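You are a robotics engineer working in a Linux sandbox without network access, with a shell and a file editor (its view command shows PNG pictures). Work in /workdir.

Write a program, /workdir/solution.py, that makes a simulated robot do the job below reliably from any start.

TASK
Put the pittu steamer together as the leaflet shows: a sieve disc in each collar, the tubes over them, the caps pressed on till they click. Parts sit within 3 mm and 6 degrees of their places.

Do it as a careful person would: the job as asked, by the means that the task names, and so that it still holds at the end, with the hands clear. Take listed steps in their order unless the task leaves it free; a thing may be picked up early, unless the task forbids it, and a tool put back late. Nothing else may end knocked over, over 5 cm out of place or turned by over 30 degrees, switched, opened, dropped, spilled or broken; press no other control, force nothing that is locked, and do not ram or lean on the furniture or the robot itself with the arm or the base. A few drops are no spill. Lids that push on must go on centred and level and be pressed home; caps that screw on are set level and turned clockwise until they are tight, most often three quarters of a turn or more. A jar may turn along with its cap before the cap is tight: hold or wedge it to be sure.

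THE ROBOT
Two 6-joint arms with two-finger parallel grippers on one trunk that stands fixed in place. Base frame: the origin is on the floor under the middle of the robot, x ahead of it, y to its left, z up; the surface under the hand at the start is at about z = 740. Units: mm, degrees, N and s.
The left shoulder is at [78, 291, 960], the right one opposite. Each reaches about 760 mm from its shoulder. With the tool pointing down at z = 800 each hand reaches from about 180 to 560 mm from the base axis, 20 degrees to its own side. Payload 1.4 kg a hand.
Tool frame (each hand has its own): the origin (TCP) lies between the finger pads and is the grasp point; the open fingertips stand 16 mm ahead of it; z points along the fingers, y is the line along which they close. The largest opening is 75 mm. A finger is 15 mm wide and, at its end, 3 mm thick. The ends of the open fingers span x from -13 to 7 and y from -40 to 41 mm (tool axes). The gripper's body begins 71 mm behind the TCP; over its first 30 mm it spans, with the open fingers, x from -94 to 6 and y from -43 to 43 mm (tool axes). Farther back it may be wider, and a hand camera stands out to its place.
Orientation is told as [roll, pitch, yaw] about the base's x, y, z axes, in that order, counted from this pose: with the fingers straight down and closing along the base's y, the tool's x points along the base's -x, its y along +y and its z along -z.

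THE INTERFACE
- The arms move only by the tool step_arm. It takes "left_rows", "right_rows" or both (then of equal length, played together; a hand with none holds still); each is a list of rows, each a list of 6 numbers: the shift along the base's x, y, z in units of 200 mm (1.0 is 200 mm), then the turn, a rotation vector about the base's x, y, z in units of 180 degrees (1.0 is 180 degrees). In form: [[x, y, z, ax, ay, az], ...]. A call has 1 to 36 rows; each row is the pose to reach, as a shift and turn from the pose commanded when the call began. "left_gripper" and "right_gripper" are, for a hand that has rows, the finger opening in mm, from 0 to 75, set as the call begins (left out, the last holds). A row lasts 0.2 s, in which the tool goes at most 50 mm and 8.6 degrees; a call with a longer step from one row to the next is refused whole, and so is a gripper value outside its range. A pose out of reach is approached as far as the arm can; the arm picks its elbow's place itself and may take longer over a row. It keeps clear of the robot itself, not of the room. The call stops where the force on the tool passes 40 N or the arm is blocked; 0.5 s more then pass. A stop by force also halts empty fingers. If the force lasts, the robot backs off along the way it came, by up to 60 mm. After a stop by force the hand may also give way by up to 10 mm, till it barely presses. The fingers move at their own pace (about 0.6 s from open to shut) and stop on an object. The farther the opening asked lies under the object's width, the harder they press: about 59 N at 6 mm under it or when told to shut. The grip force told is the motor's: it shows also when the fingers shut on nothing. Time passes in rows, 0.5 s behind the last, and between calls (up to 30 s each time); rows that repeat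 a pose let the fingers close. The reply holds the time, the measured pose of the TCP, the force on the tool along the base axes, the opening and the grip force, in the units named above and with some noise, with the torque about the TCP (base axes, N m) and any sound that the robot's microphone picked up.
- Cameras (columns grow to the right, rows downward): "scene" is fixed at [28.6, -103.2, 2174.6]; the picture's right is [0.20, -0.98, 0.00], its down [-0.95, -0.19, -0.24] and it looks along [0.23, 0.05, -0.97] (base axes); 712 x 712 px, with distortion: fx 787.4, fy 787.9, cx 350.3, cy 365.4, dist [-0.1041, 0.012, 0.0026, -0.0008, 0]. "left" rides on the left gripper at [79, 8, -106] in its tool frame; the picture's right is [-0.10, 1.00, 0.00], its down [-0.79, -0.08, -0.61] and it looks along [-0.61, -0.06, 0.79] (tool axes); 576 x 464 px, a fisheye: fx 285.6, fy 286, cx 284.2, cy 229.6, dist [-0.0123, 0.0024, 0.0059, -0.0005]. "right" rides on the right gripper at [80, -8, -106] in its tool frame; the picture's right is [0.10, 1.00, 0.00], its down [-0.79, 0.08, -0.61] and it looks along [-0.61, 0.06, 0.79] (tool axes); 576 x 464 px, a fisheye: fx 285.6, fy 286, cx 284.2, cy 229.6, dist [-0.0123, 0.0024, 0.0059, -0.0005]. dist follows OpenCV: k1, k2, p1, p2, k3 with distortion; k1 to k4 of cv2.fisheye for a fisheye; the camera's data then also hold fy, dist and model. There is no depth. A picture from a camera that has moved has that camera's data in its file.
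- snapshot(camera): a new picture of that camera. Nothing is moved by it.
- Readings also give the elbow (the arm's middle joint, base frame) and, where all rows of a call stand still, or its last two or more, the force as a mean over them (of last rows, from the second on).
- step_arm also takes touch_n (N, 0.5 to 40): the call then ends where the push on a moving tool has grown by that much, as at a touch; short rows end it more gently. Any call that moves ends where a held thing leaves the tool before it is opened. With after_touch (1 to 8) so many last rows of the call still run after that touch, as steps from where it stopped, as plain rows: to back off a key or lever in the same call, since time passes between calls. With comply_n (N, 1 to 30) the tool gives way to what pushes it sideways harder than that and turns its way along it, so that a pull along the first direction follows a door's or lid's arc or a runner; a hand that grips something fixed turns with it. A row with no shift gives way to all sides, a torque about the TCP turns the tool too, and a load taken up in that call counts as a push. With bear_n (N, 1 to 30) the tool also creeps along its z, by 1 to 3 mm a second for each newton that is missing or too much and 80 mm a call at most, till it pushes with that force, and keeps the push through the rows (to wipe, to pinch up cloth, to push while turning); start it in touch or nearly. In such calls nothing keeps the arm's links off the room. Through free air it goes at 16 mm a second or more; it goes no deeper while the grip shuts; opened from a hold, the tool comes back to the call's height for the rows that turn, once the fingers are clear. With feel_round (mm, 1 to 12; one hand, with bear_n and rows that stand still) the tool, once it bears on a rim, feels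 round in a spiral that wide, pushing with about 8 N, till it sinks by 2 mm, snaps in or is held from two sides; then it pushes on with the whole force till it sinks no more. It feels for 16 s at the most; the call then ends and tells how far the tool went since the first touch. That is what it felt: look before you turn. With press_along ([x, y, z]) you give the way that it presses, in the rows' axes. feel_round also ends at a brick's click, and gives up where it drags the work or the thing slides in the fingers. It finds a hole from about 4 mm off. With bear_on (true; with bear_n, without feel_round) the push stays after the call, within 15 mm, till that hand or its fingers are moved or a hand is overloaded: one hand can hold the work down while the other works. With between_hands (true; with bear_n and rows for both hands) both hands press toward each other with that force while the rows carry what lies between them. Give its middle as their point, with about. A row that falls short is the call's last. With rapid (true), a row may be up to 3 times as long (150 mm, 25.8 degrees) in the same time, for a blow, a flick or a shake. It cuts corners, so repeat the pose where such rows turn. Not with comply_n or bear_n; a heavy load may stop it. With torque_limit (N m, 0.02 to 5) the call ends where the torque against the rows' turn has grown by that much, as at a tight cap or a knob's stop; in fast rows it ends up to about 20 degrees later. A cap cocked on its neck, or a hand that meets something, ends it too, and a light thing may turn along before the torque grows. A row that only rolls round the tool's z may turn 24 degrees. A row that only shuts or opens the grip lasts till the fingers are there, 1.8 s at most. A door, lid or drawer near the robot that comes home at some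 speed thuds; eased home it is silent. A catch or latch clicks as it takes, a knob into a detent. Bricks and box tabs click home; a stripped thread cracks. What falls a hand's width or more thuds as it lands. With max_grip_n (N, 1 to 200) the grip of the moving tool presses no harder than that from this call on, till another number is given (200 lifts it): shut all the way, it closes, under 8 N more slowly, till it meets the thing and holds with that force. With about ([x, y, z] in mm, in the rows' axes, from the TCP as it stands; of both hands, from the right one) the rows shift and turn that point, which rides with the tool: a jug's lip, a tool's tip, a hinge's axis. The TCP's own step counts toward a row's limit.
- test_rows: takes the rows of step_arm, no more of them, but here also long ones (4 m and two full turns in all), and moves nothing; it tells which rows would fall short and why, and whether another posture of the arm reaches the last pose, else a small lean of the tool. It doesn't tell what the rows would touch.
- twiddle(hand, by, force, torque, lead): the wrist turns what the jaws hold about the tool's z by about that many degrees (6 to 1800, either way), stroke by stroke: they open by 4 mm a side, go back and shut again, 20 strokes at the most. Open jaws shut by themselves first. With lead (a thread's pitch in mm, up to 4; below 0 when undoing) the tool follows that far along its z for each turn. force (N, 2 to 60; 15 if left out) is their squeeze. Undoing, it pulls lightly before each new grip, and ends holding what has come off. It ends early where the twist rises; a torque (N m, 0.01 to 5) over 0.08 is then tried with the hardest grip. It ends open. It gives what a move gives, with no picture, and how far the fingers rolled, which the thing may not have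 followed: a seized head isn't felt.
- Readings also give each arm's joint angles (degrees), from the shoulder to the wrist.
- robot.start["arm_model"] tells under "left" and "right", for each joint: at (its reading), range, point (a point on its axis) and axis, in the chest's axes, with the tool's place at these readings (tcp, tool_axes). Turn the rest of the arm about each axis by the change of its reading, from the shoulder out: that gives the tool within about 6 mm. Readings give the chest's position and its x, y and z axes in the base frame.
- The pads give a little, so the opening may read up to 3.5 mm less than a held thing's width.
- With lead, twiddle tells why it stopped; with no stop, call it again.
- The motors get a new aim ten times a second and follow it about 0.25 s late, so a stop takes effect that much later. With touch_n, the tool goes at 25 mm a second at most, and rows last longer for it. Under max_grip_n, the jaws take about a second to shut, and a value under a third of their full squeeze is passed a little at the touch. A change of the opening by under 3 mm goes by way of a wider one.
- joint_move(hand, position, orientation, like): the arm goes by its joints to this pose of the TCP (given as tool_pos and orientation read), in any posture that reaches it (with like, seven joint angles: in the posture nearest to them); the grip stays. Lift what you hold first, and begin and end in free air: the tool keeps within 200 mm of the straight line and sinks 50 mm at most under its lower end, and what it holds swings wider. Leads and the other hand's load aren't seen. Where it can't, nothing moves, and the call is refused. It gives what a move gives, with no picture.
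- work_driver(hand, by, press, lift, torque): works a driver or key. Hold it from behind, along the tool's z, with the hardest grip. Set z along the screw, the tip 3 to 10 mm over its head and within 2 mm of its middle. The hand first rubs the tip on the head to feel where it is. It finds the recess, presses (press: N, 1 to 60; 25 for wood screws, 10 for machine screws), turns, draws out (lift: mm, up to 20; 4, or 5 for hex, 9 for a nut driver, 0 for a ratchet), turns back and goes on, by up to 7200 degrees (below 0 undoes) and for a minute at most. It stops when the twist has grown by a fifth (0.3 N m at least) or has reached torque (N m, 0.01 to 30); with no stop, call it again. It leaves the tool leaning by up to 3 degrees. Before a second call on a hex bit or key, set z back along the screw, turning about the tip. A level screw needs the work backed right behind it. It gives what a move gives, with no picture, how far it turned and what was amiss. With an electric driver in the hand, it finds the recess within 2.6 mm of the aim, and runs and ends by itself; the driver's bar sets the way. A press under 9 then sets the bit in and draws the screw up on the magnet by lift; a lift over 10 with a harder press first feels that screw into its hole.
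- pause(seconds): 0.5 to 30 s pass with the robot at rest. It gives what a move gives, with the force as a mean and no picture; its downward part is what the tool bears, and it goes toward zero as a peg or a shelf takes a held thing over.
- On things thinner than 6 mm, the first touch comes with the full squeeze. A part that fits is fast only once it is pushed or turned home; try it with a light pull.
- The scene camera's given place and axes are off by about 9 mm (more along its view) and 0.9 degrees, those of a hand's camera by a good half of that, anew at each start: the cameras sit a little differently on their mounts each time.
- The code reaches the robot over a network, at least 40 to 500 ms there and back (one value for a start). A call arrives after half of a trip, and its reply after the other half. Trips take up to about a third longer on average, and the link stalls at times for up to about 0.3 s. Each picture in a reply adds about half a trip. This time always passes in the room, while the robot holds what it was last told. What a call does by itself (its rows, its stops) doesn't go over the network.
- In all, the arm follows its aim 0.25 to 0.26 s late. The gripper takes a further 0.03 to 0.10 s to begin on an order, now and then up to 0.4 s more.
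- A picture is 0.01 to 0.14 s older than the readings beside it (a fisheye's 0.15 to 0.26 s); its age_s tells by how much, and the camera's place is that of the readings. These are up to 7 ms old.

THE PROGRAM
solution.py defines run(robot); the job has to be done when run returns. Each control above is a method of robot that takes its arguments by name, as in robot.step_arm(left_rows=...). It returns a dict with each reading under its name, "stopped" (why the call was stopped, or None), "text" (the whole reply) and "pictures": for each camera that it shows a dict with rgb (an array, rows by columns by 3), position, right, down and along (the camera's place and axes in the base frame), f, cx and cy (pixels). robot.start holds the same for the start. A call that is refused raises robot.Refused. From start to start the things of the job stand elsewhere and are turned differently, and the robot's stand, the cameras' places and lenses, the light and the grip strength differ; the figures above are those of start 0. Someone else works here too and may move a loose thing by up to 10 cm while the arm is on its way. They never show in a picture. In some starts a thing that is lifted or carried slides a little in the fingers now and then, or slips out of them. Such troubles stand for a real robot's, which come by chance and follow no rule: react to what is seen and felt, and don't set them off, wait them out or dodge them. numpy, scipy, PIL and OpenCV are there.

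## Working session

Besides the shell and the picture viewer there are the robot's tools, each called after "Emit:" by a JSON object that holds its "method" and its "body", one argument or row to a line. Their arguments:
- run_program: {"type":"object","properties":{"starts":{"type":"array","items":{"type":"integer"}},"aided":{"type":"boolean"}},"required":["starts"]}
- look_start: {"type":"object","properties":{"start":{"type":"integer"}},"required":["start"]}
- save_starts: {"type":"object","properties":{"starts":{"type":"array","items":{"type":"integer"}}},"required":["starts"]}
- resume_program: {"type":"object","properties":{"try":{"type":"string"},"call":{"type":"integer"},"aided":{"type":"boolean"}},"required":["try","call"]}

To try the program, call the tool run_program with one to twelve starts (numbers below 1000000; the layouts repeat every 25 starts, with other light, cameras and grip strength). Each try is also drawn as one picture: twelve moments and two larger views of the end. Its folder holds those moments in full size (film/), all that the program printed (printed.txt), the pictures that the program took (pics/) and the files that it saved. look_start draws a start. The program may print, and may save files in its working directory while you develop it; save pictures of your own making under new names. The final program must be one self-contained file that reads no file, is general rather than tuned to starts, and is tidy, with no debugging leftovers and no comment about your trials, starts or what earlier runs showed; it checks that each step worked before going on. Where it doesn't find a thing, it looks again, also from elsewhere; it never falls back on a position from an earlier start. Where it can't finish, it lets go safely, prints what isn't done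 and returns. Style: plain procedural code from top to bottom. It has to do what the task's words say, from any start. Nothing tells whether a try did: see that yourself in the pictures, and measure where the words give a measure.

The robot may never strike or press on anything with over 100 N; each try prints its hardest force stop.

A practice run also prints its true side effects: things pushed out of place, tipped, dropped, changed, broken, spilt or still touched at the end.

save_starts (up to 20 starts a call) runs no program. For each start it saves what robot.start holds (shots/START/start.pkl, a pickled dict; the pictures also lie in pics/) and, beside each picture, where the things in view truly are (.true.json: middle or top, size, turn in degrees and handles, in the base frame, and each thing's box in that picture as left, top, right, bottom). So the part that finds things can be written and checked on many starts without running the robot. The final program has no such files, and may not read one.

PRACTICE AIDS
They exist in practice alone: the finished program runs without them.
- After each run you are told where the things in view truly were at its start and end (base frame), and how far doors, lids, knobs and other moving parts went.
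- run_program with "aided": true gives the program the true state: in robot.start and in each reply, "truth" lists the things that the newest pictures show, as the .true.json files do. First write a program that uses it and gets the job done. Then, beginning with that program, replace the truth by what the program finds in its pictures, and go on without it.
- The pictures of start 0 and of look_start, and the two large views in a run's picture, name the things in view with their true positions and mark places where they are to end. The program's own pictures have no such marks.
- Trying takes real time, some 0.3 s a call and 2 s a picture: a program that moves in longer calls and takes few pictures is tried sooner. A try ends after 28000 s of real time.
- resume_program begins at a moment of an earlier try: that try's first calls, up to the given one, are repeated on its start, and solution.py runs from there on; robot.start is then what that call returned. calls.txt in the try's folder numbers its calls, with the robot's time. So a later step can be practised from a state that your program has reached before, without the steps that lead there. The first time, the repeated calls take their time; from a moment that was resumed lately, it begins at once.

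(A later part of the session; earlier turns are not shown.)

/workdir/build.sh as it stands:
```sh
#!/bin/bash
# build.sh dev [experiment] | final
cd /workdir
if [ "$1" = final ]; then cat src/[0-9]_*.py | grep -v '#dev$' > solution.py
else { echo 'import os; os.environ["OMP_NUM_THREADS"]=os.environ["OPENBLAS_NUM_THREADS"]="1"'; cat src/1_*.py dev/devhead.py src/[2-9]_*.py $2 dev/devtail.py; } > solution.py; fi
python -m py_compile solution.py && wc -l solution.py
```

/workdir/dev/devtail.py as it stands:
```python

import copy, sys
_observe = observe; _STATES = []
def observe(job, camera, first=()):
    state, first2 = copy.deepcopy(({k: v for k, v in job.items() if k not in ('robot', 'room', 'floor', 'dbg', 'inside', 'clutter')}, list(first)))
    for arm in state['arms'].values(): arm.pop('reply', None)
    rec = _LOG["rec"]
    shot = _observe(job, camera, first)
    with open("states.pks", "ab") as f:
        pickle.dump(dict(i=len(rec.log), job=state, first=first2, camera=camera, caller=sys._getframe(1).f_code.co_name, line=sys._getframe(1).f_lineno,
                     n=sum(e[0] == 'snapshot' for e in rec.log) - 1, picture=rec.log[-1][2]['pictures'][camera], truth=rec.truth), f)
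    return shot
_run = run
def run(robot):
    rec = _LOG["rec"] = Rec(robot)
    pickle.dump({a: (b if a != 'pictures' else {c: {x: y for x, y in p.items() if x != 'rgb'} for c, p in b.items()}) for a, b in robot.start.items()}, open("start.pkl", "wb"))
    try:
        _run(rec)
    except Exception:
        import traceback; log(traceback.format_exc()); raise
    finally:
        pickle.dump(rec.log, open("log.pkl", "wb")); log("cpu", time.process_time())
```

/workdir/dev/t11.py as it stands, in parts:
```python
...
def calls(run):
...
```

Emit:
{"method": "run_program", "body": {
  "starts": [700,701,703,704,705,706,707,709,712,713,716,722]
}}

```text
start 700: the program ran to its end; ended at 803 s after 286 calls; force stops 0; side effects: none; picture: runs/027_start700/film.png
truly, at the start (base frame, mm): steamer pot middle [484.0, 94.0, 781.0], turned 72.0 degrees; three-collar lid middle [617.0, 360.0, 753.0], turned 13.0 degrees; sieve disc middle [317.0, -1.0, 751.0], turned -108.0 degrees; steaming tube middle [506.0, -122.0, 802.0], turned 75.0 degrees; sieve disc middle [370.0, 428.0, 751.0], turned 12.0 degrees; steaming tube middle [536.0, -408.0, 802.0], turned -111.0 degrees; sieve disc middle [279.0, 225.0, 751.0], turned 114.0 degrees; steaming tube middle [396.0, -238.0, 802.0], turned 79.0 degrees; tube cap middle [287.0, -294.0, 755.0], turned 127.0 degrees; tube cap middle [367.0, -120.0, 755.0], turned -166.0 degrees; tube cap middle [403.0, -366.0, 755.0], turned -146.0 degrees; stove wick middle [310.0, -624.0, 774.0], turned -90.0 degrees; wide pierced sleeve middle [445.0, -545.0, 778.0], turned -90.0 degrees; stove wick middle [350.0, -624.0, 774.0], turned -90.0 degrees; stove wick middle [310.0, -660.0, 774.0], turned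 -90.0 degrees; stove wick middle [350.0, -660.0, 774.0], turned -90.0 degrees
truly, at the end (base frame, mm): steamer pot middle [447.0, 9.0, 781.0], turned 59.0 degrees; three-collar lid middle [447.0, 9.0, 827.0], turned -37.0 degrees; sieve disc middle [395.0, 15.0, 846.0], turned -120.0 degrees; steaming tube middle [395.0, 15.0, 887.0], turned -8.0 degrees; sieve disc middle [467.0, -40.0, 846.0], turned -51.0 degrees; steaming tube middle [466.0, -40.0, 887.0], turned -26.0 degrees; sieve disc middle [479.0, 50.0, 846.0], turned 87.0 degrees; steaming tube middle [478.0, 50.0, 887.0], turned 108.0 degrees; tube cap middle [395.0, 15.0, 953.0], turned 103.0 degrees; tube cap middle [478.0, 50.0, 953.0], turned -176.0 degrees; tube cap middle [466.0, -40.0, 953.0], turned -102.0 degrees; wide pierced sleeve middle [445.0, -545.0, 778.0], turned -90.0 degrees; stove wick middle [310.0, -624.0, 774.0], turned -90.0 degrees; stove wick middle [350.0, -624.0, 774.0], turned -90.0 degrees; stove wick middle [310.0, -660.0, 774.0], turned -90.0 degrees; stove wick middle [350.0, -660.0, 774.0], turned -90.0 degrees
The steamer is put together.

start 701: the program ran to its end; ended at 729 s after 306 calls; force stops 0; side effects: none; picture: runs/027_start701/film.png
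truly, at the start (base frame, mm): steamer pot middle [533.0, -38.0, 781.0], turned -91.0 degrees; three-collar lid middle [562.0, 203.0, 753.0], turned -74.0 degrees; sieve disc middle [331.0, 266.0, 751.0], turned 176.0 degrees; steaming tube middle [469.0, -432.0, 802.0], turned -169.0 degrees; sieve disc middle [357.0, 77.0, 751.0], turned -169.0 degrees; steaming tube middle [664.0, -230.0, 802.0], turned -155.0 degrees; sieve disc middle [407.0, 248.0, 751.0], turned -101.0 degrees; steaming tube middle [368.0, -194.0, 802.0], turned 105.0 degrees; tube cap middle [523.0, -188.0, 755.0], turned -102.0 degrees; tube cap middle [558.0, -324.0, 755.0], turned 79.0 degrees; tube cap middle [376.0, -421.0, 755.0], turned -96.0 degrees; stove wick middle [360.0, -674.0, 774.0], turned -90.0 degrees; stove wick middle [400.0, -674.0, 774.0], turned -90.0 degrees; wide pierced sleeve middle [495.0, -595.0, 778.0], turned -90.0 degrees; stove wick middle [360.0, -710.0, 774.0], turned -90.0 degrees; stove wick middle [400.0, -710.0, 774.0], turned -90.0 degrees
truly, at the end (base frame, mm): steamer pot middle [409.0, -56.0, 781.0], turned -81.0 degrees; three-collar lid middle [409.0, -56.0, 827.0], turned -106.0 degrees; sieve disc middle [397.0, -5.0, 846.0], turned 141.0 degrees; steaming tube middle [459.0, -70.0, 887.0], turned -122.0 degrees; sieve disc middle [459.0, -70.0, 846.0], turned -152.0 degrees; steaming tube middle [373.0, -92.0, 887.0], turned -130.0 degrees; sieve disc middle [372.0, -93.0, 846.0], turned -144.0 degrees; steaming tube middle [396.0, -6.0, 887.0], turned 88.0 degrees; tube cap middle [396.0, -6.0, 953.0], turned -74.0 degrees; tube cap middle [373.0, -92.0, 953.0], turned 115.0 degrees; tube cap middle [459.0, -70.0, 953.0], turned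 -46.0 degrees; wide pierced sleeve middle [495.0, -595.0, 778.0], turned -90.0 degrees; stove wick middle [360.0, -674.0, 774.0], turned -90.0 degrees
The steamer is put together.

start 703: the program ran to its end; ended at 680 s after 296 calls; force stops 0; side effects: none; picture: runs/027_start703/film.png
truly, at the start (base frame, mm): steamer pot middle [504.0, -51.0, 781.0], turned 84.0 degrees; three-collar lid middle [481.0, 332.0, 753.0], turned 95.0 degrees; sieve disc middle [295.0, 159.0, 751.0], turned -50.0 degrees; steaming tube middle [520.0, -250.0, 802.0], turned -14.0 degrees; sieve disc middle [283.0, -8.0, 751.0], turned -178.0 degrees; steaming tube middle [421.0, -309.0, 802.0], turned 1.0 degrees; sieve disc middle [495.0, 169.0, 751.0], turned 121.0 degrees; steaming tube middle [535.0, -366.0, 802.0], turned -111.0 degrees; tube cap middle [335.0, -103.0, 755.0], turned 163.0 degrees; tube cap middle [427.0, -220.0, 755.0], turned -111.0 degrees; tube cap middle [298.0, -298.0, 755.0], turned 26.0 degrees
truly, at the end (base frame, mm): steamer pot middle [416.0, 8.0, 781.0], turned 97.0 degrees; three-collar lid middle [417.0, 8.0, 827.0], turned 81.0 degrees; sieve disc middle [435.0, -41.0, 846.0], turned -78.0 degrees; steaming tube middle [365.0, 16.0, 887.0], turned 31.0 degrees; sieve disc middle [366.0, 16.0, 846.0], turned -147.0 degrees; steaming tube middle [450.0, 48.0, 887.0], turned 44.0 degrees; sieve disc middle [450.0, 48.0, 846.0], turned 105.0 degrees; steaming tube middle [435.0, -40.0, 887.0], turned -29.0 degrees; tube cap middle [450.0, 48.0, 953.0], turned 149.0 degrees; tube cap middle [365.0, 16.0, 953.0], turned -73.0 degrees; tube cap middle [435.0, -40.0, 953.0], turned -4.0 degrees; wide pierced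 sleeve middle [445.0, -545.0, 778.0], turned -90.0 degrees; stove wick middle [310.0, -624.0, 774.0], turned -90.0 degrees; stove wick middle [350.0, -624.0, 774.0], turned -90.0 degrees; stove wick middle [310.0, -660.0, 774.0], turned -90.0 degrees; stove wick middle [350.0, -660.0, 774.0], turned -90.0 degrees
The steamer is put together.

start 704: the program ran to its end; ended at 755 s after 307 calls; force stops 0; side effects: none; picture: runs/027_start704/film.png
truly, at the start (base frame, mm): steamer pot middle [541.0, -10.0, 781.0], turned -95.0 degrees; three-collar lid middle [538.0, 237.0, 753.0], turned 12.0 degrees; sieve disc middle [314.0, 67.0, 751.0], turned 78.0 degrees; steaming tube middle [603.0, -184.0, 802.0], turned -89.0 degrees; sieve disc middle [353.0, 196.0, 751.0], turned -83.0 degrees; steaming tube middle [619.0, -304.0, 802.0], turned 40.0 degrees; sieve disc middle [364.0, 288.0, 751.0], turned 22.0 degrees; steaming tube middle [503.0, -282.0, 802.0], turned -22.0 degrees; tube cap middle [516.0, -193.0, 755.0], turned 81.0 degrees; tube cap middle [385.0, -84.0, 755.0], turned -3.0 degrees; tube cap middle [386.0, -181.0, 755.0], turned 28.0 degrees; stove wick middle [360.0, -624.0, 774.0], turned -90.0 degrees; stove wick middle [400.0, -624.0, 774.0], turned -90.0 degrees; stove wick middle [360.0, -660.0, 774.0], turned -90.0 degrees; wide pierced sleeve middle [495.0, -545.0, 778.0], turned -90.0 degrees; stove wick middle [400.0, -660.0, 774.0], turned -90.0 degrees
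truly, at the end (base frame, mm): steamer pot middle [397.0, -39.0, 781.0], turned -91.0 degrees; three-collar lid middle [397.0, -39.0, 827.0], turned -45.0 degrees; sieve disc middle [347.0, -26.0, 846.0], turned 92.0 degrees; steaming tube middle [410.0, -90.0, 887.0], turned -31.0 degrees; sieve disc middle [433.0, -2.0, 846.0], turned -103.0 degrees; steaming tube middle [346.0, -25.0, 887.0], turned 85.0 degrees; sieve disc middle [411.0, -90.0, 846.0], turned -24.0 degrees; steaming tube middle [433.0, -2.0, 887.0], turned 14.0 degrees; tube cap middle [433.0, -2.0, 953.0], turned 106.0 degrees; tube cap middle [410.0, -90.0, 953.0], turned -6.0 degrees; tube cap middle [346.0, -25.0, 953.0], turned 12.0 degrees; stove wick middle [360.0, -624.0, 774.0], turned -90.0 degrees; wide pierced sleeve middle [495.0, -545.0, 778.0], turned -90.0 degrees; stove wick middle [400.0, -624.0, 774.0], turned -90.0 degrees; stove wick middle [360.0, -660.0, 774.0], turned -90.0 degrees; stove wick middle [400.0, -660.0, 774.0], turned -90.0 degrees
The steamer is put together.

start 705: the program ran to its end; ended at 680 s after 281 calls; force stops 0; side effects: none; picture: runs/027_start705/film.png
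truly, at the start (base frame, mm): steamer pot middle [495.0, -75.0, 781.0], turned 101.0 degrees; three-collar lid middle [472.0, 253.0, 753.0], turned -165.0 degrees; sieve disc middle [310.0, -67.0, 751.0], turned 88.0 degrees; steaming tube middle [615.0, -376.0, 802.0], turned -164.0 degrees; sieve disc middle [308.0, 184.0, 751.0], turned -33.0 degrees; steaming tube middle [486.0, -347.0, 802.0], turned 74.0 degrees; sieve disc middle [424.0, 85.0, 751.0], turned -118.0 degrees; steaming tube middle [547.0, -244.0, 802.0], turned -92.0 degrees; tube cap middle [308.0, 62.0, 755.0], turned -44.0 degrees; tube cap middle [340.0, -267.0, 755.0], turned 3.0 degrees; tube cap middle [404.0, -483.0, 755.0], turned -83.0 degrees; stove wick middle [310.0, -674.0, 774.0], turned -90.0 degrees; stove wick middle [350.0, -674.0, 774.0], turned -90.0 degrees; wide pierced sleeve middle [445.0, -595.0, 778.0], turned -90.0 degrees; stove wick middle [310.0, -710.0, 774.0], turned -90.0 degrees; stove wick middle [350.0, -710.0, 774.0], turned -90.0 degrees
truly, at the end (base frame, mm): steamer pot middle [436.0, -52.0, 781.0], turned 108.0 degrees; three-collar lid middle [436.0, -53.0, 827.0], turned 137.0 degrees; sieve disc middle [401.0, -91.0, 846.0], turned 115.0 degrees; steaming tube middle [401.0, -91.0, 887.0], turned -105.0 degrees; sieve disc middle [487.0, -65.0, 846.0], turned -67.0 degrees; steaming tube middle [487.0, -65.0, 887.0], turned 107.0 degrees; sieve disc middle [422.0, -2.0, 846.0], turned -147.0 degrees; steaming tube middle [421.0, -3.0, 887.0], turned -60.0 degrees; tube cap middle [487.0, -65.0, 953.0], turned -71.0 degrees; tube cap middle [401.0, -91.0, 953.0], turned 28.0 degrees; tube cap middle [421.0, -3.0, 953.0], turned -16.0 degrees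; wide pierced sleeve middle [445.0, -595.0, 778.0], turned -90.0 degrees; stove wick middle [310.0, -674.0, 774.0], turned -90.0 degrees; stove wick middle [350.0, -674.0, 774.0], turned -90.0 degrees
The steamer is put together.

start 706: the program ran to its end; ended at 675 s after 285 calls; force stops 0; side effects: none; picture: runs/027_start706/film.png
truly, at the start (base frame, mm): steamer pot middle [540.0, -28.0, 781.0], turned -94.0 degrees; three-collar lid middle [595.0, 292.0, 753.0], turned -85.0 degrees; sieve disc middle [369.0, 58.0, 751.0], turned -36.0 degrees; steaming tube middle [649.0, -213.0, 802.0], turned 166.0 degrees; sieve disc middle [431.0, 156.0, 751.0], turned 104.0 degrees; steaming tube middle [608.0, -400.0, 802.0], turned -1.0 degrees; sieve disc middle [442.0, 382.0, 751.0], turned 29.0 degrees; steaming tube middle [507.0, -198.0, 802.0], turned 165.0 degrees; tube cap middle [385.0, -357.0, 755.0], turned -156.0 degrees; tube cap middle [399.0, -252.0, 755.0], turned -128.0 degrees; tube cap middle [521.0, -376.0, 755.0], turned -106.0 degrees; stove wick middle [410.0, -624.0, 774.0], turned -90.0 degrees; stove wick middle [410.0, -660.0, 774.0], turned -90.0 degrees; stove wick middle [450.0, -624.0, 774.0], turned -90.0 degrees; stove wick middle [450.0, -660.0, 774.0], turned -90.0 degrees; stove wick middle [410.0, -696.0, 774.0], turned -90.0 degrees
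truly, at the end (base frame, mm): steamer pot middle [453.0, -42.0, 781.0], turned -109.0 degrees; three-collar lid middle [454.0, -43.0, 827.0], turned -101.0 degrees; sieve disc middle [437.0, 7.0, 846.0], turned -67.0 degrees; steaming tube middle [420.0, -82.0, 887.0], turned -151.0 degrees; sieve disc middle [506.0, -53.0, 846.0], turned 87.0 degrees; steaming tube middle [436.0, 7.0, 887.0], turned 49.0 degrees; sieve disc middle [421.0, -82.0, 846.0], turned -30.0 degrees; steaming tube middle [505.0, -52.0, 887.0], turned -178.0 degrees; tube cap middle [420.0, -82.0, 953.0], turned -115.0 degrees; tube cap middle [505.0, -52.0, 953.0], turned -107.0 degrees; tube cap middle [436.0, 7.0, 953.0], turned -57.0 degrees; stove wick middle [410.0, -624.0, 774.0], turned -90.0 degrees; stove wick middle [450.0, -624.0, 774.0], turned -90.0 degrees; wide pierced sleeve middle [545.0, -545.0, 778.0], turned -90.0 degrees
The steamer is put together.

start 707: the program ran to its end; ended at 696 s after 298 calls; force stops 0; side effects: none; picture: runs/027_start707/film.png
truly, at the start (base frame, mm): steamer pot middle [618.0, -44.0, 781.0], turned -106.0 degrees; three-collar lid middle [654.0, 267.0, 753.0], turned 11.0 degrees; sieve disc middle [492.0, 148.0, 751.0], turned 108.0 degrees; steaming tube middle [681.0, -266.0, 802.0], turned 116.0 degrees; sieve disc middle [406.0, 86.0, 751.0], turned 19.0 degrees; steaming tube middle [791.0, -380.0, 802.0], turned -35.0 degrees; sieve disc middle [437.0, 231.0, 751.0], turned 20.0 degrees; steaming tube middle [454.0, -322.0, 802.0], turned 33.0 degrees; tube cap middle [413.0, -121.0, 755.0], turned 29.0 degrees; tube cap middle [582.0, -225.0, 755.0], turned 94.0 degrees; tube cap middle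 [559.0, -440.0, 755.0], turned 59.0 degrees; stove wick middle [460.0, -674.0, 774.0], turned -90.0 degrees; stove wick middle [460.0, -710.0, 774.0], turned -90.0 degrees; stove wick middle [500.0, -674.0, 774.0], turned -90.0 degrees; stove wick middle [500.0, -710.0, 774.0], turned -90.0 degrees; stove wick middle [460.0, -746.0, 774.0], turned -90.0 degrees
truly, at the end (base frame, mm): steamer pot middle [506.0, -7.0, 781.0], turned -113.0 degrees; three-collar lid middle [506.0, -8.0, 827.0], turned -36.0 degrees; steaming tube middle [528.0, -55.0, 887.0], turned 160.0 degrees; steaming tube middle [454.0, -3.0, 887.0], turned -73.0 degrees; steaming tube middle [536.0, 35.0, 887.0], turned 72.0 degrees; tube cap middle [536.0, 35.0, 953.0], turned 29.0 degrees; tube cap middle [454.0, -3.0, 953.0], turned 123.0 degrees; tube cap middle [528.0, -55.0, 953.0], turned 103.0 degrees
The steamer is put together.

start 709: the program ran to its end; ended at 824 s after 356 calls; force stops 0; side effects: none; picture: runs/027_start709/film.png
truly, at the start (base frame, mm): steamer pot middle [609.0, -67.0, 781.0], turned -82.0 degrees; three-collar lid middle [608.0, 234.0, 753.0], turned -94.0 degrees; sieve disc middle [388.0, 47.0, 751.0], turned 132.0 degrees; steaming tube middle [565.0, -241.0, 802.0], turned 125.0 degrees; sieve disc middle [442.0, 261.0, 751.0], turned -3.0 degrees; steaming tube middle [744.0, -340.0, 802.0], turned -50.0 degrees; sieve disc middle [403.0, 379.0, 751.0], turned 26.0 degrees; steaming tube middle [672.0, -449.0, 802.0], turned 65.0 degrees; tube cap middle [390.0, -70.0, 755.0], turned -105.0 degrees; tube cap middle [457.0, -283.0, 755.0], turned -62.0 degrees; tube cap middle [486.0, -459.0, 755.0], turned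 80.0 degrees; stove wick middle [410.0, -674.0, 774.0], turned -90.0 degrees; stove wick middle [450.0, -674.0, 774.0], turned -90.0 degrees; stove wick middle [410.0, -710.0, 774.0], turned -90.0 degrees; wide pierced sleeve middle [545.0, -595.0, 778.0], turned -90.0 degrees; stove wick middle [450.0, -710.0, 774.0], turned -90.0 degrees
truly, at the end (base frame, mm): steamer pot middle [457.0, -67.0, 781.0], turned -94.0 degrees; three-collar lid middle [457.0, -67.0, 827.0], turned -103.0 degrees; sieve disc middle [422.0, -106.0, 846.0], turned 142.0 degrees; steaming tube middle [508.0, -79.0, 887.0], turned 145.0 degrees; sieve disc middle [443.0, -18.0, 846.0], turned -36.0 degrees; steaming tube middle [421.0, -105.0, 887.0], turned 2.0 degrees; sieve disc middle [508.0, -80.0, 846.0], turned -28.0 degrees; steaming tube middle [442.0, -18.0, 887.0], turned 72.0 degrees; tube cap middle [508.0, -79.0, 953.0], turned -114.0 degrees; tube cap middle [442.0, -18.0, 953.0], turned -27.0 degrees; tube cap middle [421.0, -105.0, 953.0], turned 129.0 degrees
The steamer is put together.

start 712: the program ran to its end; ended at 665 s after 268 calls; force stops 0; side effects: none; picture: runs/027_start712/film.png
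truly, at the start (base frame, mm): steamer pot middle [465.0, -68.0, 781.0], turned -66.0 degrees; three-collar lid middle [484.0, 231.0, 753.0], turned -107.0 degrees; sieve disc middle [278.0, -33.0, 751.0], turned 111.0 degrees; steaming tube middle [544.0, -272.0, 802.0], turned 89.0 degrees; sieve disc middle [304.0, 156.0, 751.0], turned 125.0 degrees; steaming tube middle [606.0, -371.0, 802.0], turned -112.0 degrees; sieve disc middle [405.0, 402.0, 751.0], turned -55.0 degrees; steaming tube middle [345.0, -432.0, 802.0], turned -41.0 degrees; tube cap middle [476.0, -438.0, 755.0], turned -18.0 degrees; tube cap middle [276.0, -135.0, 755.0], turned 125.0 degrees; tube cap middle [389.0, -303.0, 755.0], turned 12.0 degrees; stove wick middle [310.0, -674.0, 774.0], turned -90.0 degrees; stove wick middle [350.0, -674.0, 774.0], turned -90.0 degrees; wide pierced sleeve middle [445.0, -595.0, 778.0], turned -90.0 degrees; stove wick middle [310.0, -710.0, 774.0], turned -90.0 degrees; stove wick middle [350.0, -710.0, 774.0], turned -90.0 degrees
truly, at the end (base frame, mm): steamer pot middle [465.0, -68.0, 781.0], turned -66.0 degrees; three-collar lid middle [465.0, -68.0, 827.0], turned -162.0 degrees; sieve disc middle [500.0, -30.0, 846.0], turned 72.0 degrees; steaming tube middle [480.0, -118.0, 887.0], turned 149.0 degrees; sieve disc middle [481.0, -118.0, 846.0], turned 86.0 degrees; steaming tube middle [414.0, -58.0, 887.0], turned -70.0 degrees; sieve disc middle [415.0, -58.0, 846.0], turned -117.0 degrees; steaming tube middle [500.0, -30.0, 887.0], turned 15.0 degrees; tube cap middle [414.0, -58.0, 953.0], turned 33.0 degrees; tube cap middle [500.0, -30.0, 953.0], turned 55.0 degrees; tube cap middle [480.0, -118.0, 953.0], turned 36.0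 degrees; wide pierced sleeve middle [445.0, -595.0, 778.0], turned -90.0 degrees; stove wick middle [310.0, -674.0, 774.0], turned -90.0 degrees; stove wick middle [350.0, -674.0, 774.0], turned -90.0 degrees
The steamer is put together.

start 713: the program ran to its end; ended at 619 s after 261 calls; force stops 0; side effects: none; picture: runs/027_start713/film.png
truly, at the start (base frame, mm): steamer pot middle [422.0, -32.0, 781.0], turned 76.0 degrees; three-collar lid middle [566.0, 280.0, 753.0], turned -14.0 degrees; sieve disc middle [629.0, -1.0, 751.0], turned -12.0 degrees; steaming tube middle [505.0, -237.0, 802.0], turned 174.0 degrees; sieve disc middle [406.0, 342.0, 751.0], turned 52.0 degrees; steaming tube middle [617.0, -390.0, 802.0], turned 72.0 degrees; sieve disc middle [377.0, 163.0, 751.0], turned 45.0 degrees; steaming tube middle [402.0, -310.0, 802.0], turned -105.0 degrees; tube cap middle [594.0, -86.0, 755.0], turned 45.0 degrees; tube cap middle [608.0, -288.0, 755.0], turned -158.0 degrees; tube cap middle [442.0, -404.0, 755.0], turned -26.0 degrees; stove wick middle [360.0, -674.0, 774.0], turned -90.0 degrees; stove wick middle [400.0, -674.0, 774.0], turned -90.0 degrees; wide pierced sleeve middle [495.0, -595.0, 778.0], turned -90.0 degrees; stove wick middle [360.0, -710.0, 774.0], turned -90.0 degrees; stove wick middle [400.0, -710.0, 774.0], turned -90.0 degrees
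truly, at the end (base frame, mm): steamer pot middle [422.0, -32.0, 781.0], turned 76.0 degrees; three-collar lid middle [422.0, -33.0, 827.0], turned -42.0 degrees; sieve disc middle [372.0, -22.0, 846.0], turned -30.0 degrees; steaming tube middle [438.0, -82.0, 887.0], turned -124.0 degrees; sieve disc middle [438.0, -82.0, 846.0], turned -1.0 degrees; steaming tube middle [372.0, -22.0, 887.0], turned 121.0 degrees; sieve disc middle [457.0, 5.0, 846.0], turned 32.0 degrees; steaming tube middle [457.0, 6.0, 887.0], turned -66.0 degrees; tube cap middle [372.0, -22.0, 953.0], turned 44.0 degrees; tube cap middle [438.0, -82.0, 953.0], turned -129.0 degrees; tube cap middle [457.0, 6.0, 953.0], turned 27.0 degrees; wide pierced sleeve middle [495.0, -595.0, 778.0], turned -90.0 degrees; stove wick middle [360.0, -674.0, 774.0], turned -90.0 degrees
The steamer is put together.

start 716: the program ran to its end; ended at 735 s after 319 calls; force stops 0; side effects: none; picture: runs/027_start716/film.png
truly, at the start (base frame, mm): steamer pot middle [502.0, -120.0, 781.0], turned 8.0 degrees; three-collar lid middle [533.0, 116.0, 753.0], turned -2.0 degrees; sieve disc middle [372.0, 273.0, 751.0], turned -13.0 degrees; steaming tube middle [360.0, -475.0, 802.0], turned -113.0 degrees; sieve disc middle [343.0, 63.0, 751.0], turned 150.0 degrees; steaming tube middle [535.0, -534.0, 802.0], turned -140.0 degrees; sieve disc middle [356.0, -48.0, 751.0], turned -98.0 degrees; steaming tube middle [307.0, -136.0, 802.0], turned 3.0 degrees; tube cap middle [551.0, -296.0, 755.0], turned -124.0 degrees; tube cap middle [341.0, -354.0, 755.0], turned -13.0 degrees; tube cap middle [258.0, -462.0, 755.0], turned 66.0 degrees
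truly, at the end (base frame, mm): steamer pot middle [415.0, -45.0, 781.0], turned 28.0 degrees; three-collar lid middle [415.0, -46.0, 827.0], turned -24.0 degrees; sieve disc middle [446.0, -88.0, 846.0], turned -53.0 degrees; steaming tube middle [436.0, 1.0, 887.0], turned -44.0 degrees; sieve disc middle [363.0, -51.0, 846.0], turned 161.0 degrees; steaming tube middle [364.0, -50.0, 887.0], turned -54.0 degrees; sieve disc middle [436.0, 2.0, 846.0], turned -86.0 degrees; steaming tube middle [445.0, -88.0, 887.0], turned 64.0 degrees; tube cap middle [436.0, 1.0, 953.0], turned -86.0 degrees; tube cap middle [445.0, -88.0, 953.0], turned 27.0 degrees; tube cap middle [364.0, -50.0, 953.0], turned -174.0 degrees
The steamer is put together.

start 722: the program ran to its end; ended at 880 s after 350 calls; force stops 0; side effects: none; picture: runs/027_start722/film.png
truly, at the start (base frame, mm): steamer pot middle [571.0, -41.0, 781.0], turned 95.0 degrees; three-collar lid middle [583.0, 260.0, 753.0], turned 88.0 degrees; sieve disc middle [425.0, 80.0, 751.0], turned -94.0 degrees; steaming tube middle [636.0, -256.0, 802.0], turned -34.0 degrees; sieve disc middle [384.0, -24.0, 751.0], turned 2.0 degrees; steaming tube middle [808.0, -376.0, 802.0], turned -115.0 degrees; sieve disc middle [404.0, 332.0, 751.0], turned -45.0 degrees; steaming tube middle [534.0, -271.0, 802.0], turned -18.0 degrees; tube cap middle [407.0, -176.0, 755.0], turned -156.0 degrees; tube cap middle [580.0, -372.0, 755.0], turned -105.0 degrees; tube cap middle [396.0, -313.0, 755.0], turned -15.0 degrees; stove wick middle [410.0, -674.0, 774.0], turned -90.0 degrees; stove wick middle [450.0, -674.0, 774.0], turned -90.0 degrees; stove wick middle [410.0,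 -710.0, 774.0], turned -90.0 degrees; stove wick middle [450.0, -710.0, 774.0], turned -90.0 degrees; wick block middle [430.0, -710.0, 753.0], turned -90.0 degrees
truly, at the end (base frame, mm): steamer pot middle [465.0, -46.0, 781.0], turned 117.0 degrees; three-collar lid middle [465.0, -47.0, 827.0], turned 80.0 degrees; steaming tube middle [483.0, -96.0, 887.0], turned 7.0 degrees; steaming tube middle [414.0, -38.0, 887.0], turned -118.0 degrees; steaming tube middle [500.0, -7.0, 887.0], turned 14.0 degrees; tube cap middle [414.0, -38.0, 953.0], turned -179.0 degrees; tube cap middle [483.0, -96.0, 953.0], turned -71.0 degrees; tube cap middle [500.0, -7.0, 953.0], turned 21.0 degrees
The steamer is put together.
```

```bash
cd /workdir; head -5 runs/027_start709/calls.txt | cut -c1-200; for d in runs/027_*; do echo "$d stops: $(grep -ci 'stopped\|left the tool' $d/calls.txt) thud: $(grep -ci thud $d/calls.txt) snap: $(grep -ci 'snap\b' $d/calls.txt) joint_moves: $(grep -c joint_move $d/calls.txt) $(ls $d | tr '\n' ' ')"; done
```

```text
1 1.4 s joint_move
2 2.5 s joint_move
3 4.1 s pause
4 4.2 s snapshot
5 4.5 s snapshot
runs/027_start700 stops: 0 thud: 0 snap: 0 joint_moves: 2 calls.txt film film.png pics printed.txt solution.py 
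runs/027_start701 stops: 0 thud: 0 snap: 0 joint_moves: 2 calls.txt film film.png pics printed.txt solution.py 
runs/027_start703 stops: 0 thud: 0 snap: 0 joint_moves: 3 calls.txt film film.png pics printed.txt solution.py 
runs/027_start704 stops: 0 thud: 0 snap: 0 joint_moves: 2 calls.txt film film.png pics printed.txt solution.py 
runs/027_start705 stops: 0 thud: 0 snap: 0 joint_moves: 2 calls.txt film film.png pics printed.txt solution.py 
runs/027_start706 stops: 0 thud: 0 snap: 0 joint_moves: 2 calls.txt film film.png pics printed.txt solution.py 
runs/027_start707 stops: 0 thud: 0 snap: 0 joint_moves: 2 calls.txt film film.png pics printed.txt solution.py 
runs/027_start709 stops: 0 thud: 0 snap: 0 joint_moves: 3 calls.txt film film.png pics printed.txt solution.py 
runs/027_start712 stops: 0 thud: 0 snap: 0 joint_moves: 2 calls.txt film film.png pics printed.txt solution.py 
runs/027_start713 stops: 0 thud: 0 snap: 0 joint_moves: 2 calls.txt film film.png pics printed.txt solution.py 
runs/027_start716 stops: 0 thud: 0 snap: 0 joint_moves: 2 calls.txt film film.png pics printed.txt solution.py 
runs/027_start722 stops: 0 thud: 0 snap: 0 joint_moves: 2 calls.txt film film.png pics printed.txt solution.py 
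```

View /workdir/runs/027_start709/film.png

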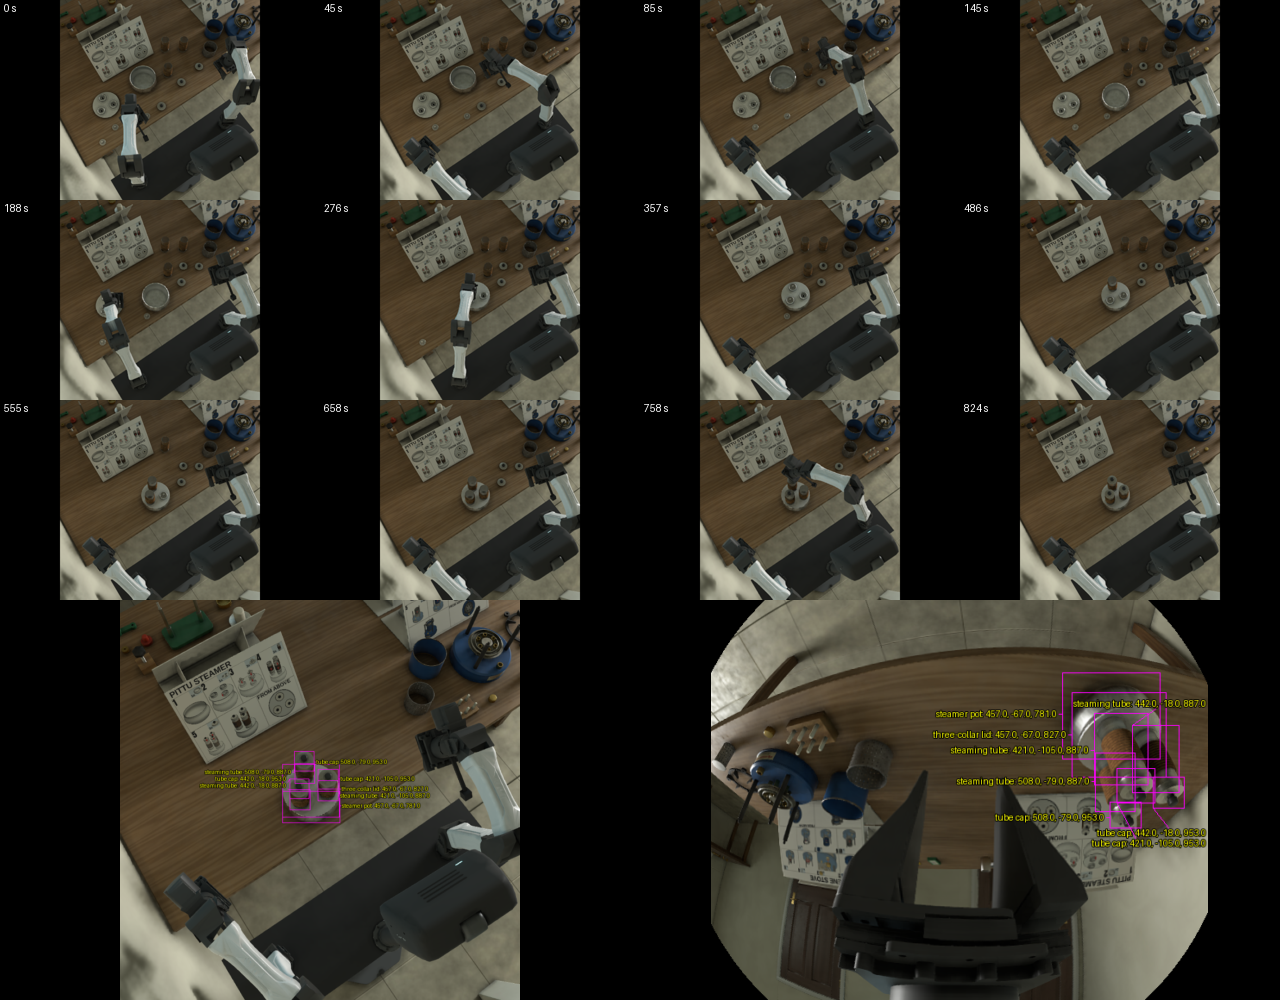

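```bash
cd /workdir; cat > dev/j1.py <<'E'
"""Pictures round each extra joint_move of log-free runs."""
import sys,glob,os,cv2,numpy as np
rows=[]
for d in sorted(glob.glob(f'/workdir/runs/{sys.argv[1]}_*')):
    C=[l.split() for l in open(d+'/calls.txt') if l.strip()]
    files=sorted([f for f in glob.glob(d+'/pics/*.png') if not os.path.basename(f).startswith('000')],key=lambda f:int(os.path.basename(f).split('_')[0]))
    for i,c in enumerate(C):
        if c[-1]=='joint_move' and i>2:
            n=sum(x[-1]=='snapshot' for x in C[:i]); print(d[-3:],c,len(files),sum(x[-1]=='snapshot' for x in C),[os.path.basename(f) for f in files[n-2:n+2]])
            ims=[cv2.resize(cv2.imread(f)[::(1 if 'scene' in f else -1),::(1 if 'scene' in f else -1)],(330,290),interpolation=cv2.INTER_AREA) for f in files[n-2:n+2]]
            cv2.putText(ims[0],d[-3:],(2,16),0,0.6,(0,255,255),2); rows.append(np.hstack(ims))
if rows: cv2.imwrite('/tmp/a.png',np.clip(np.vstack(rows)*1.3,0,255).astype(np.uint8))
E
python dev/j1.py 027
```

```text
703 ['222', '504.6', 's', 'joint_move'] 93 93 ['253_right.png', '255_right.png', '261_scene.png', '263_right.png']
709 ['73', '166.3', 's', 'joint_move'] 106 106 ['086_left.png', '090_left.png', '096_scene.png', '098_left.png']
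```

View /tmp/a.png

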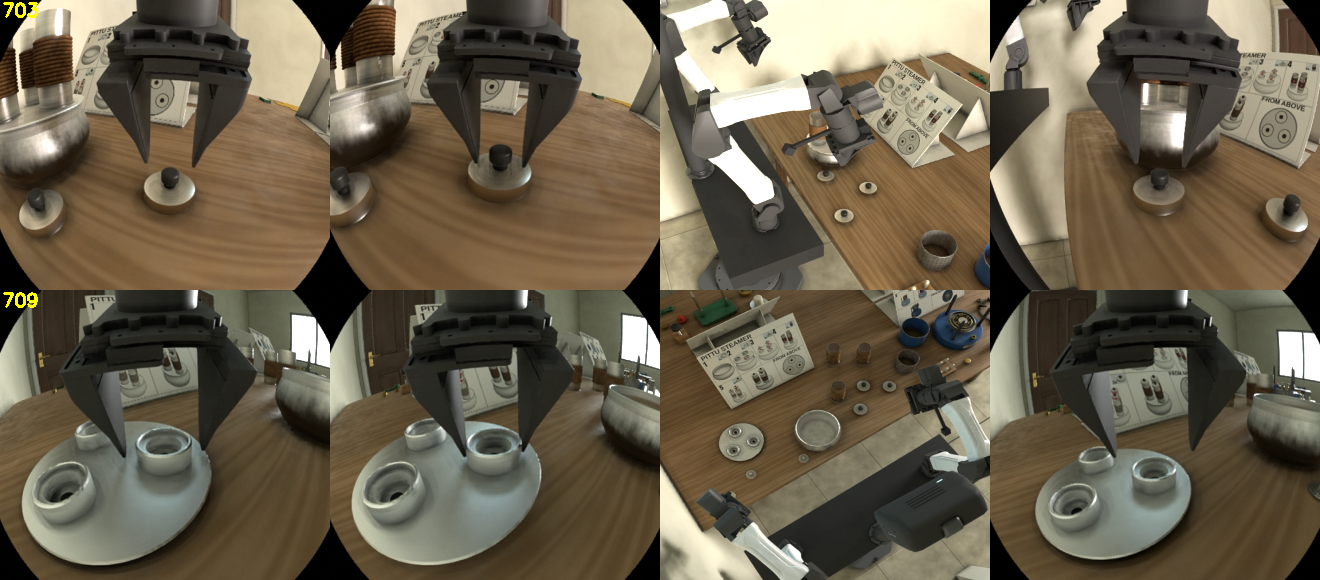

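```bash
cd /workdir; ./build.sh dev
```

```text
2133 solution.py
```

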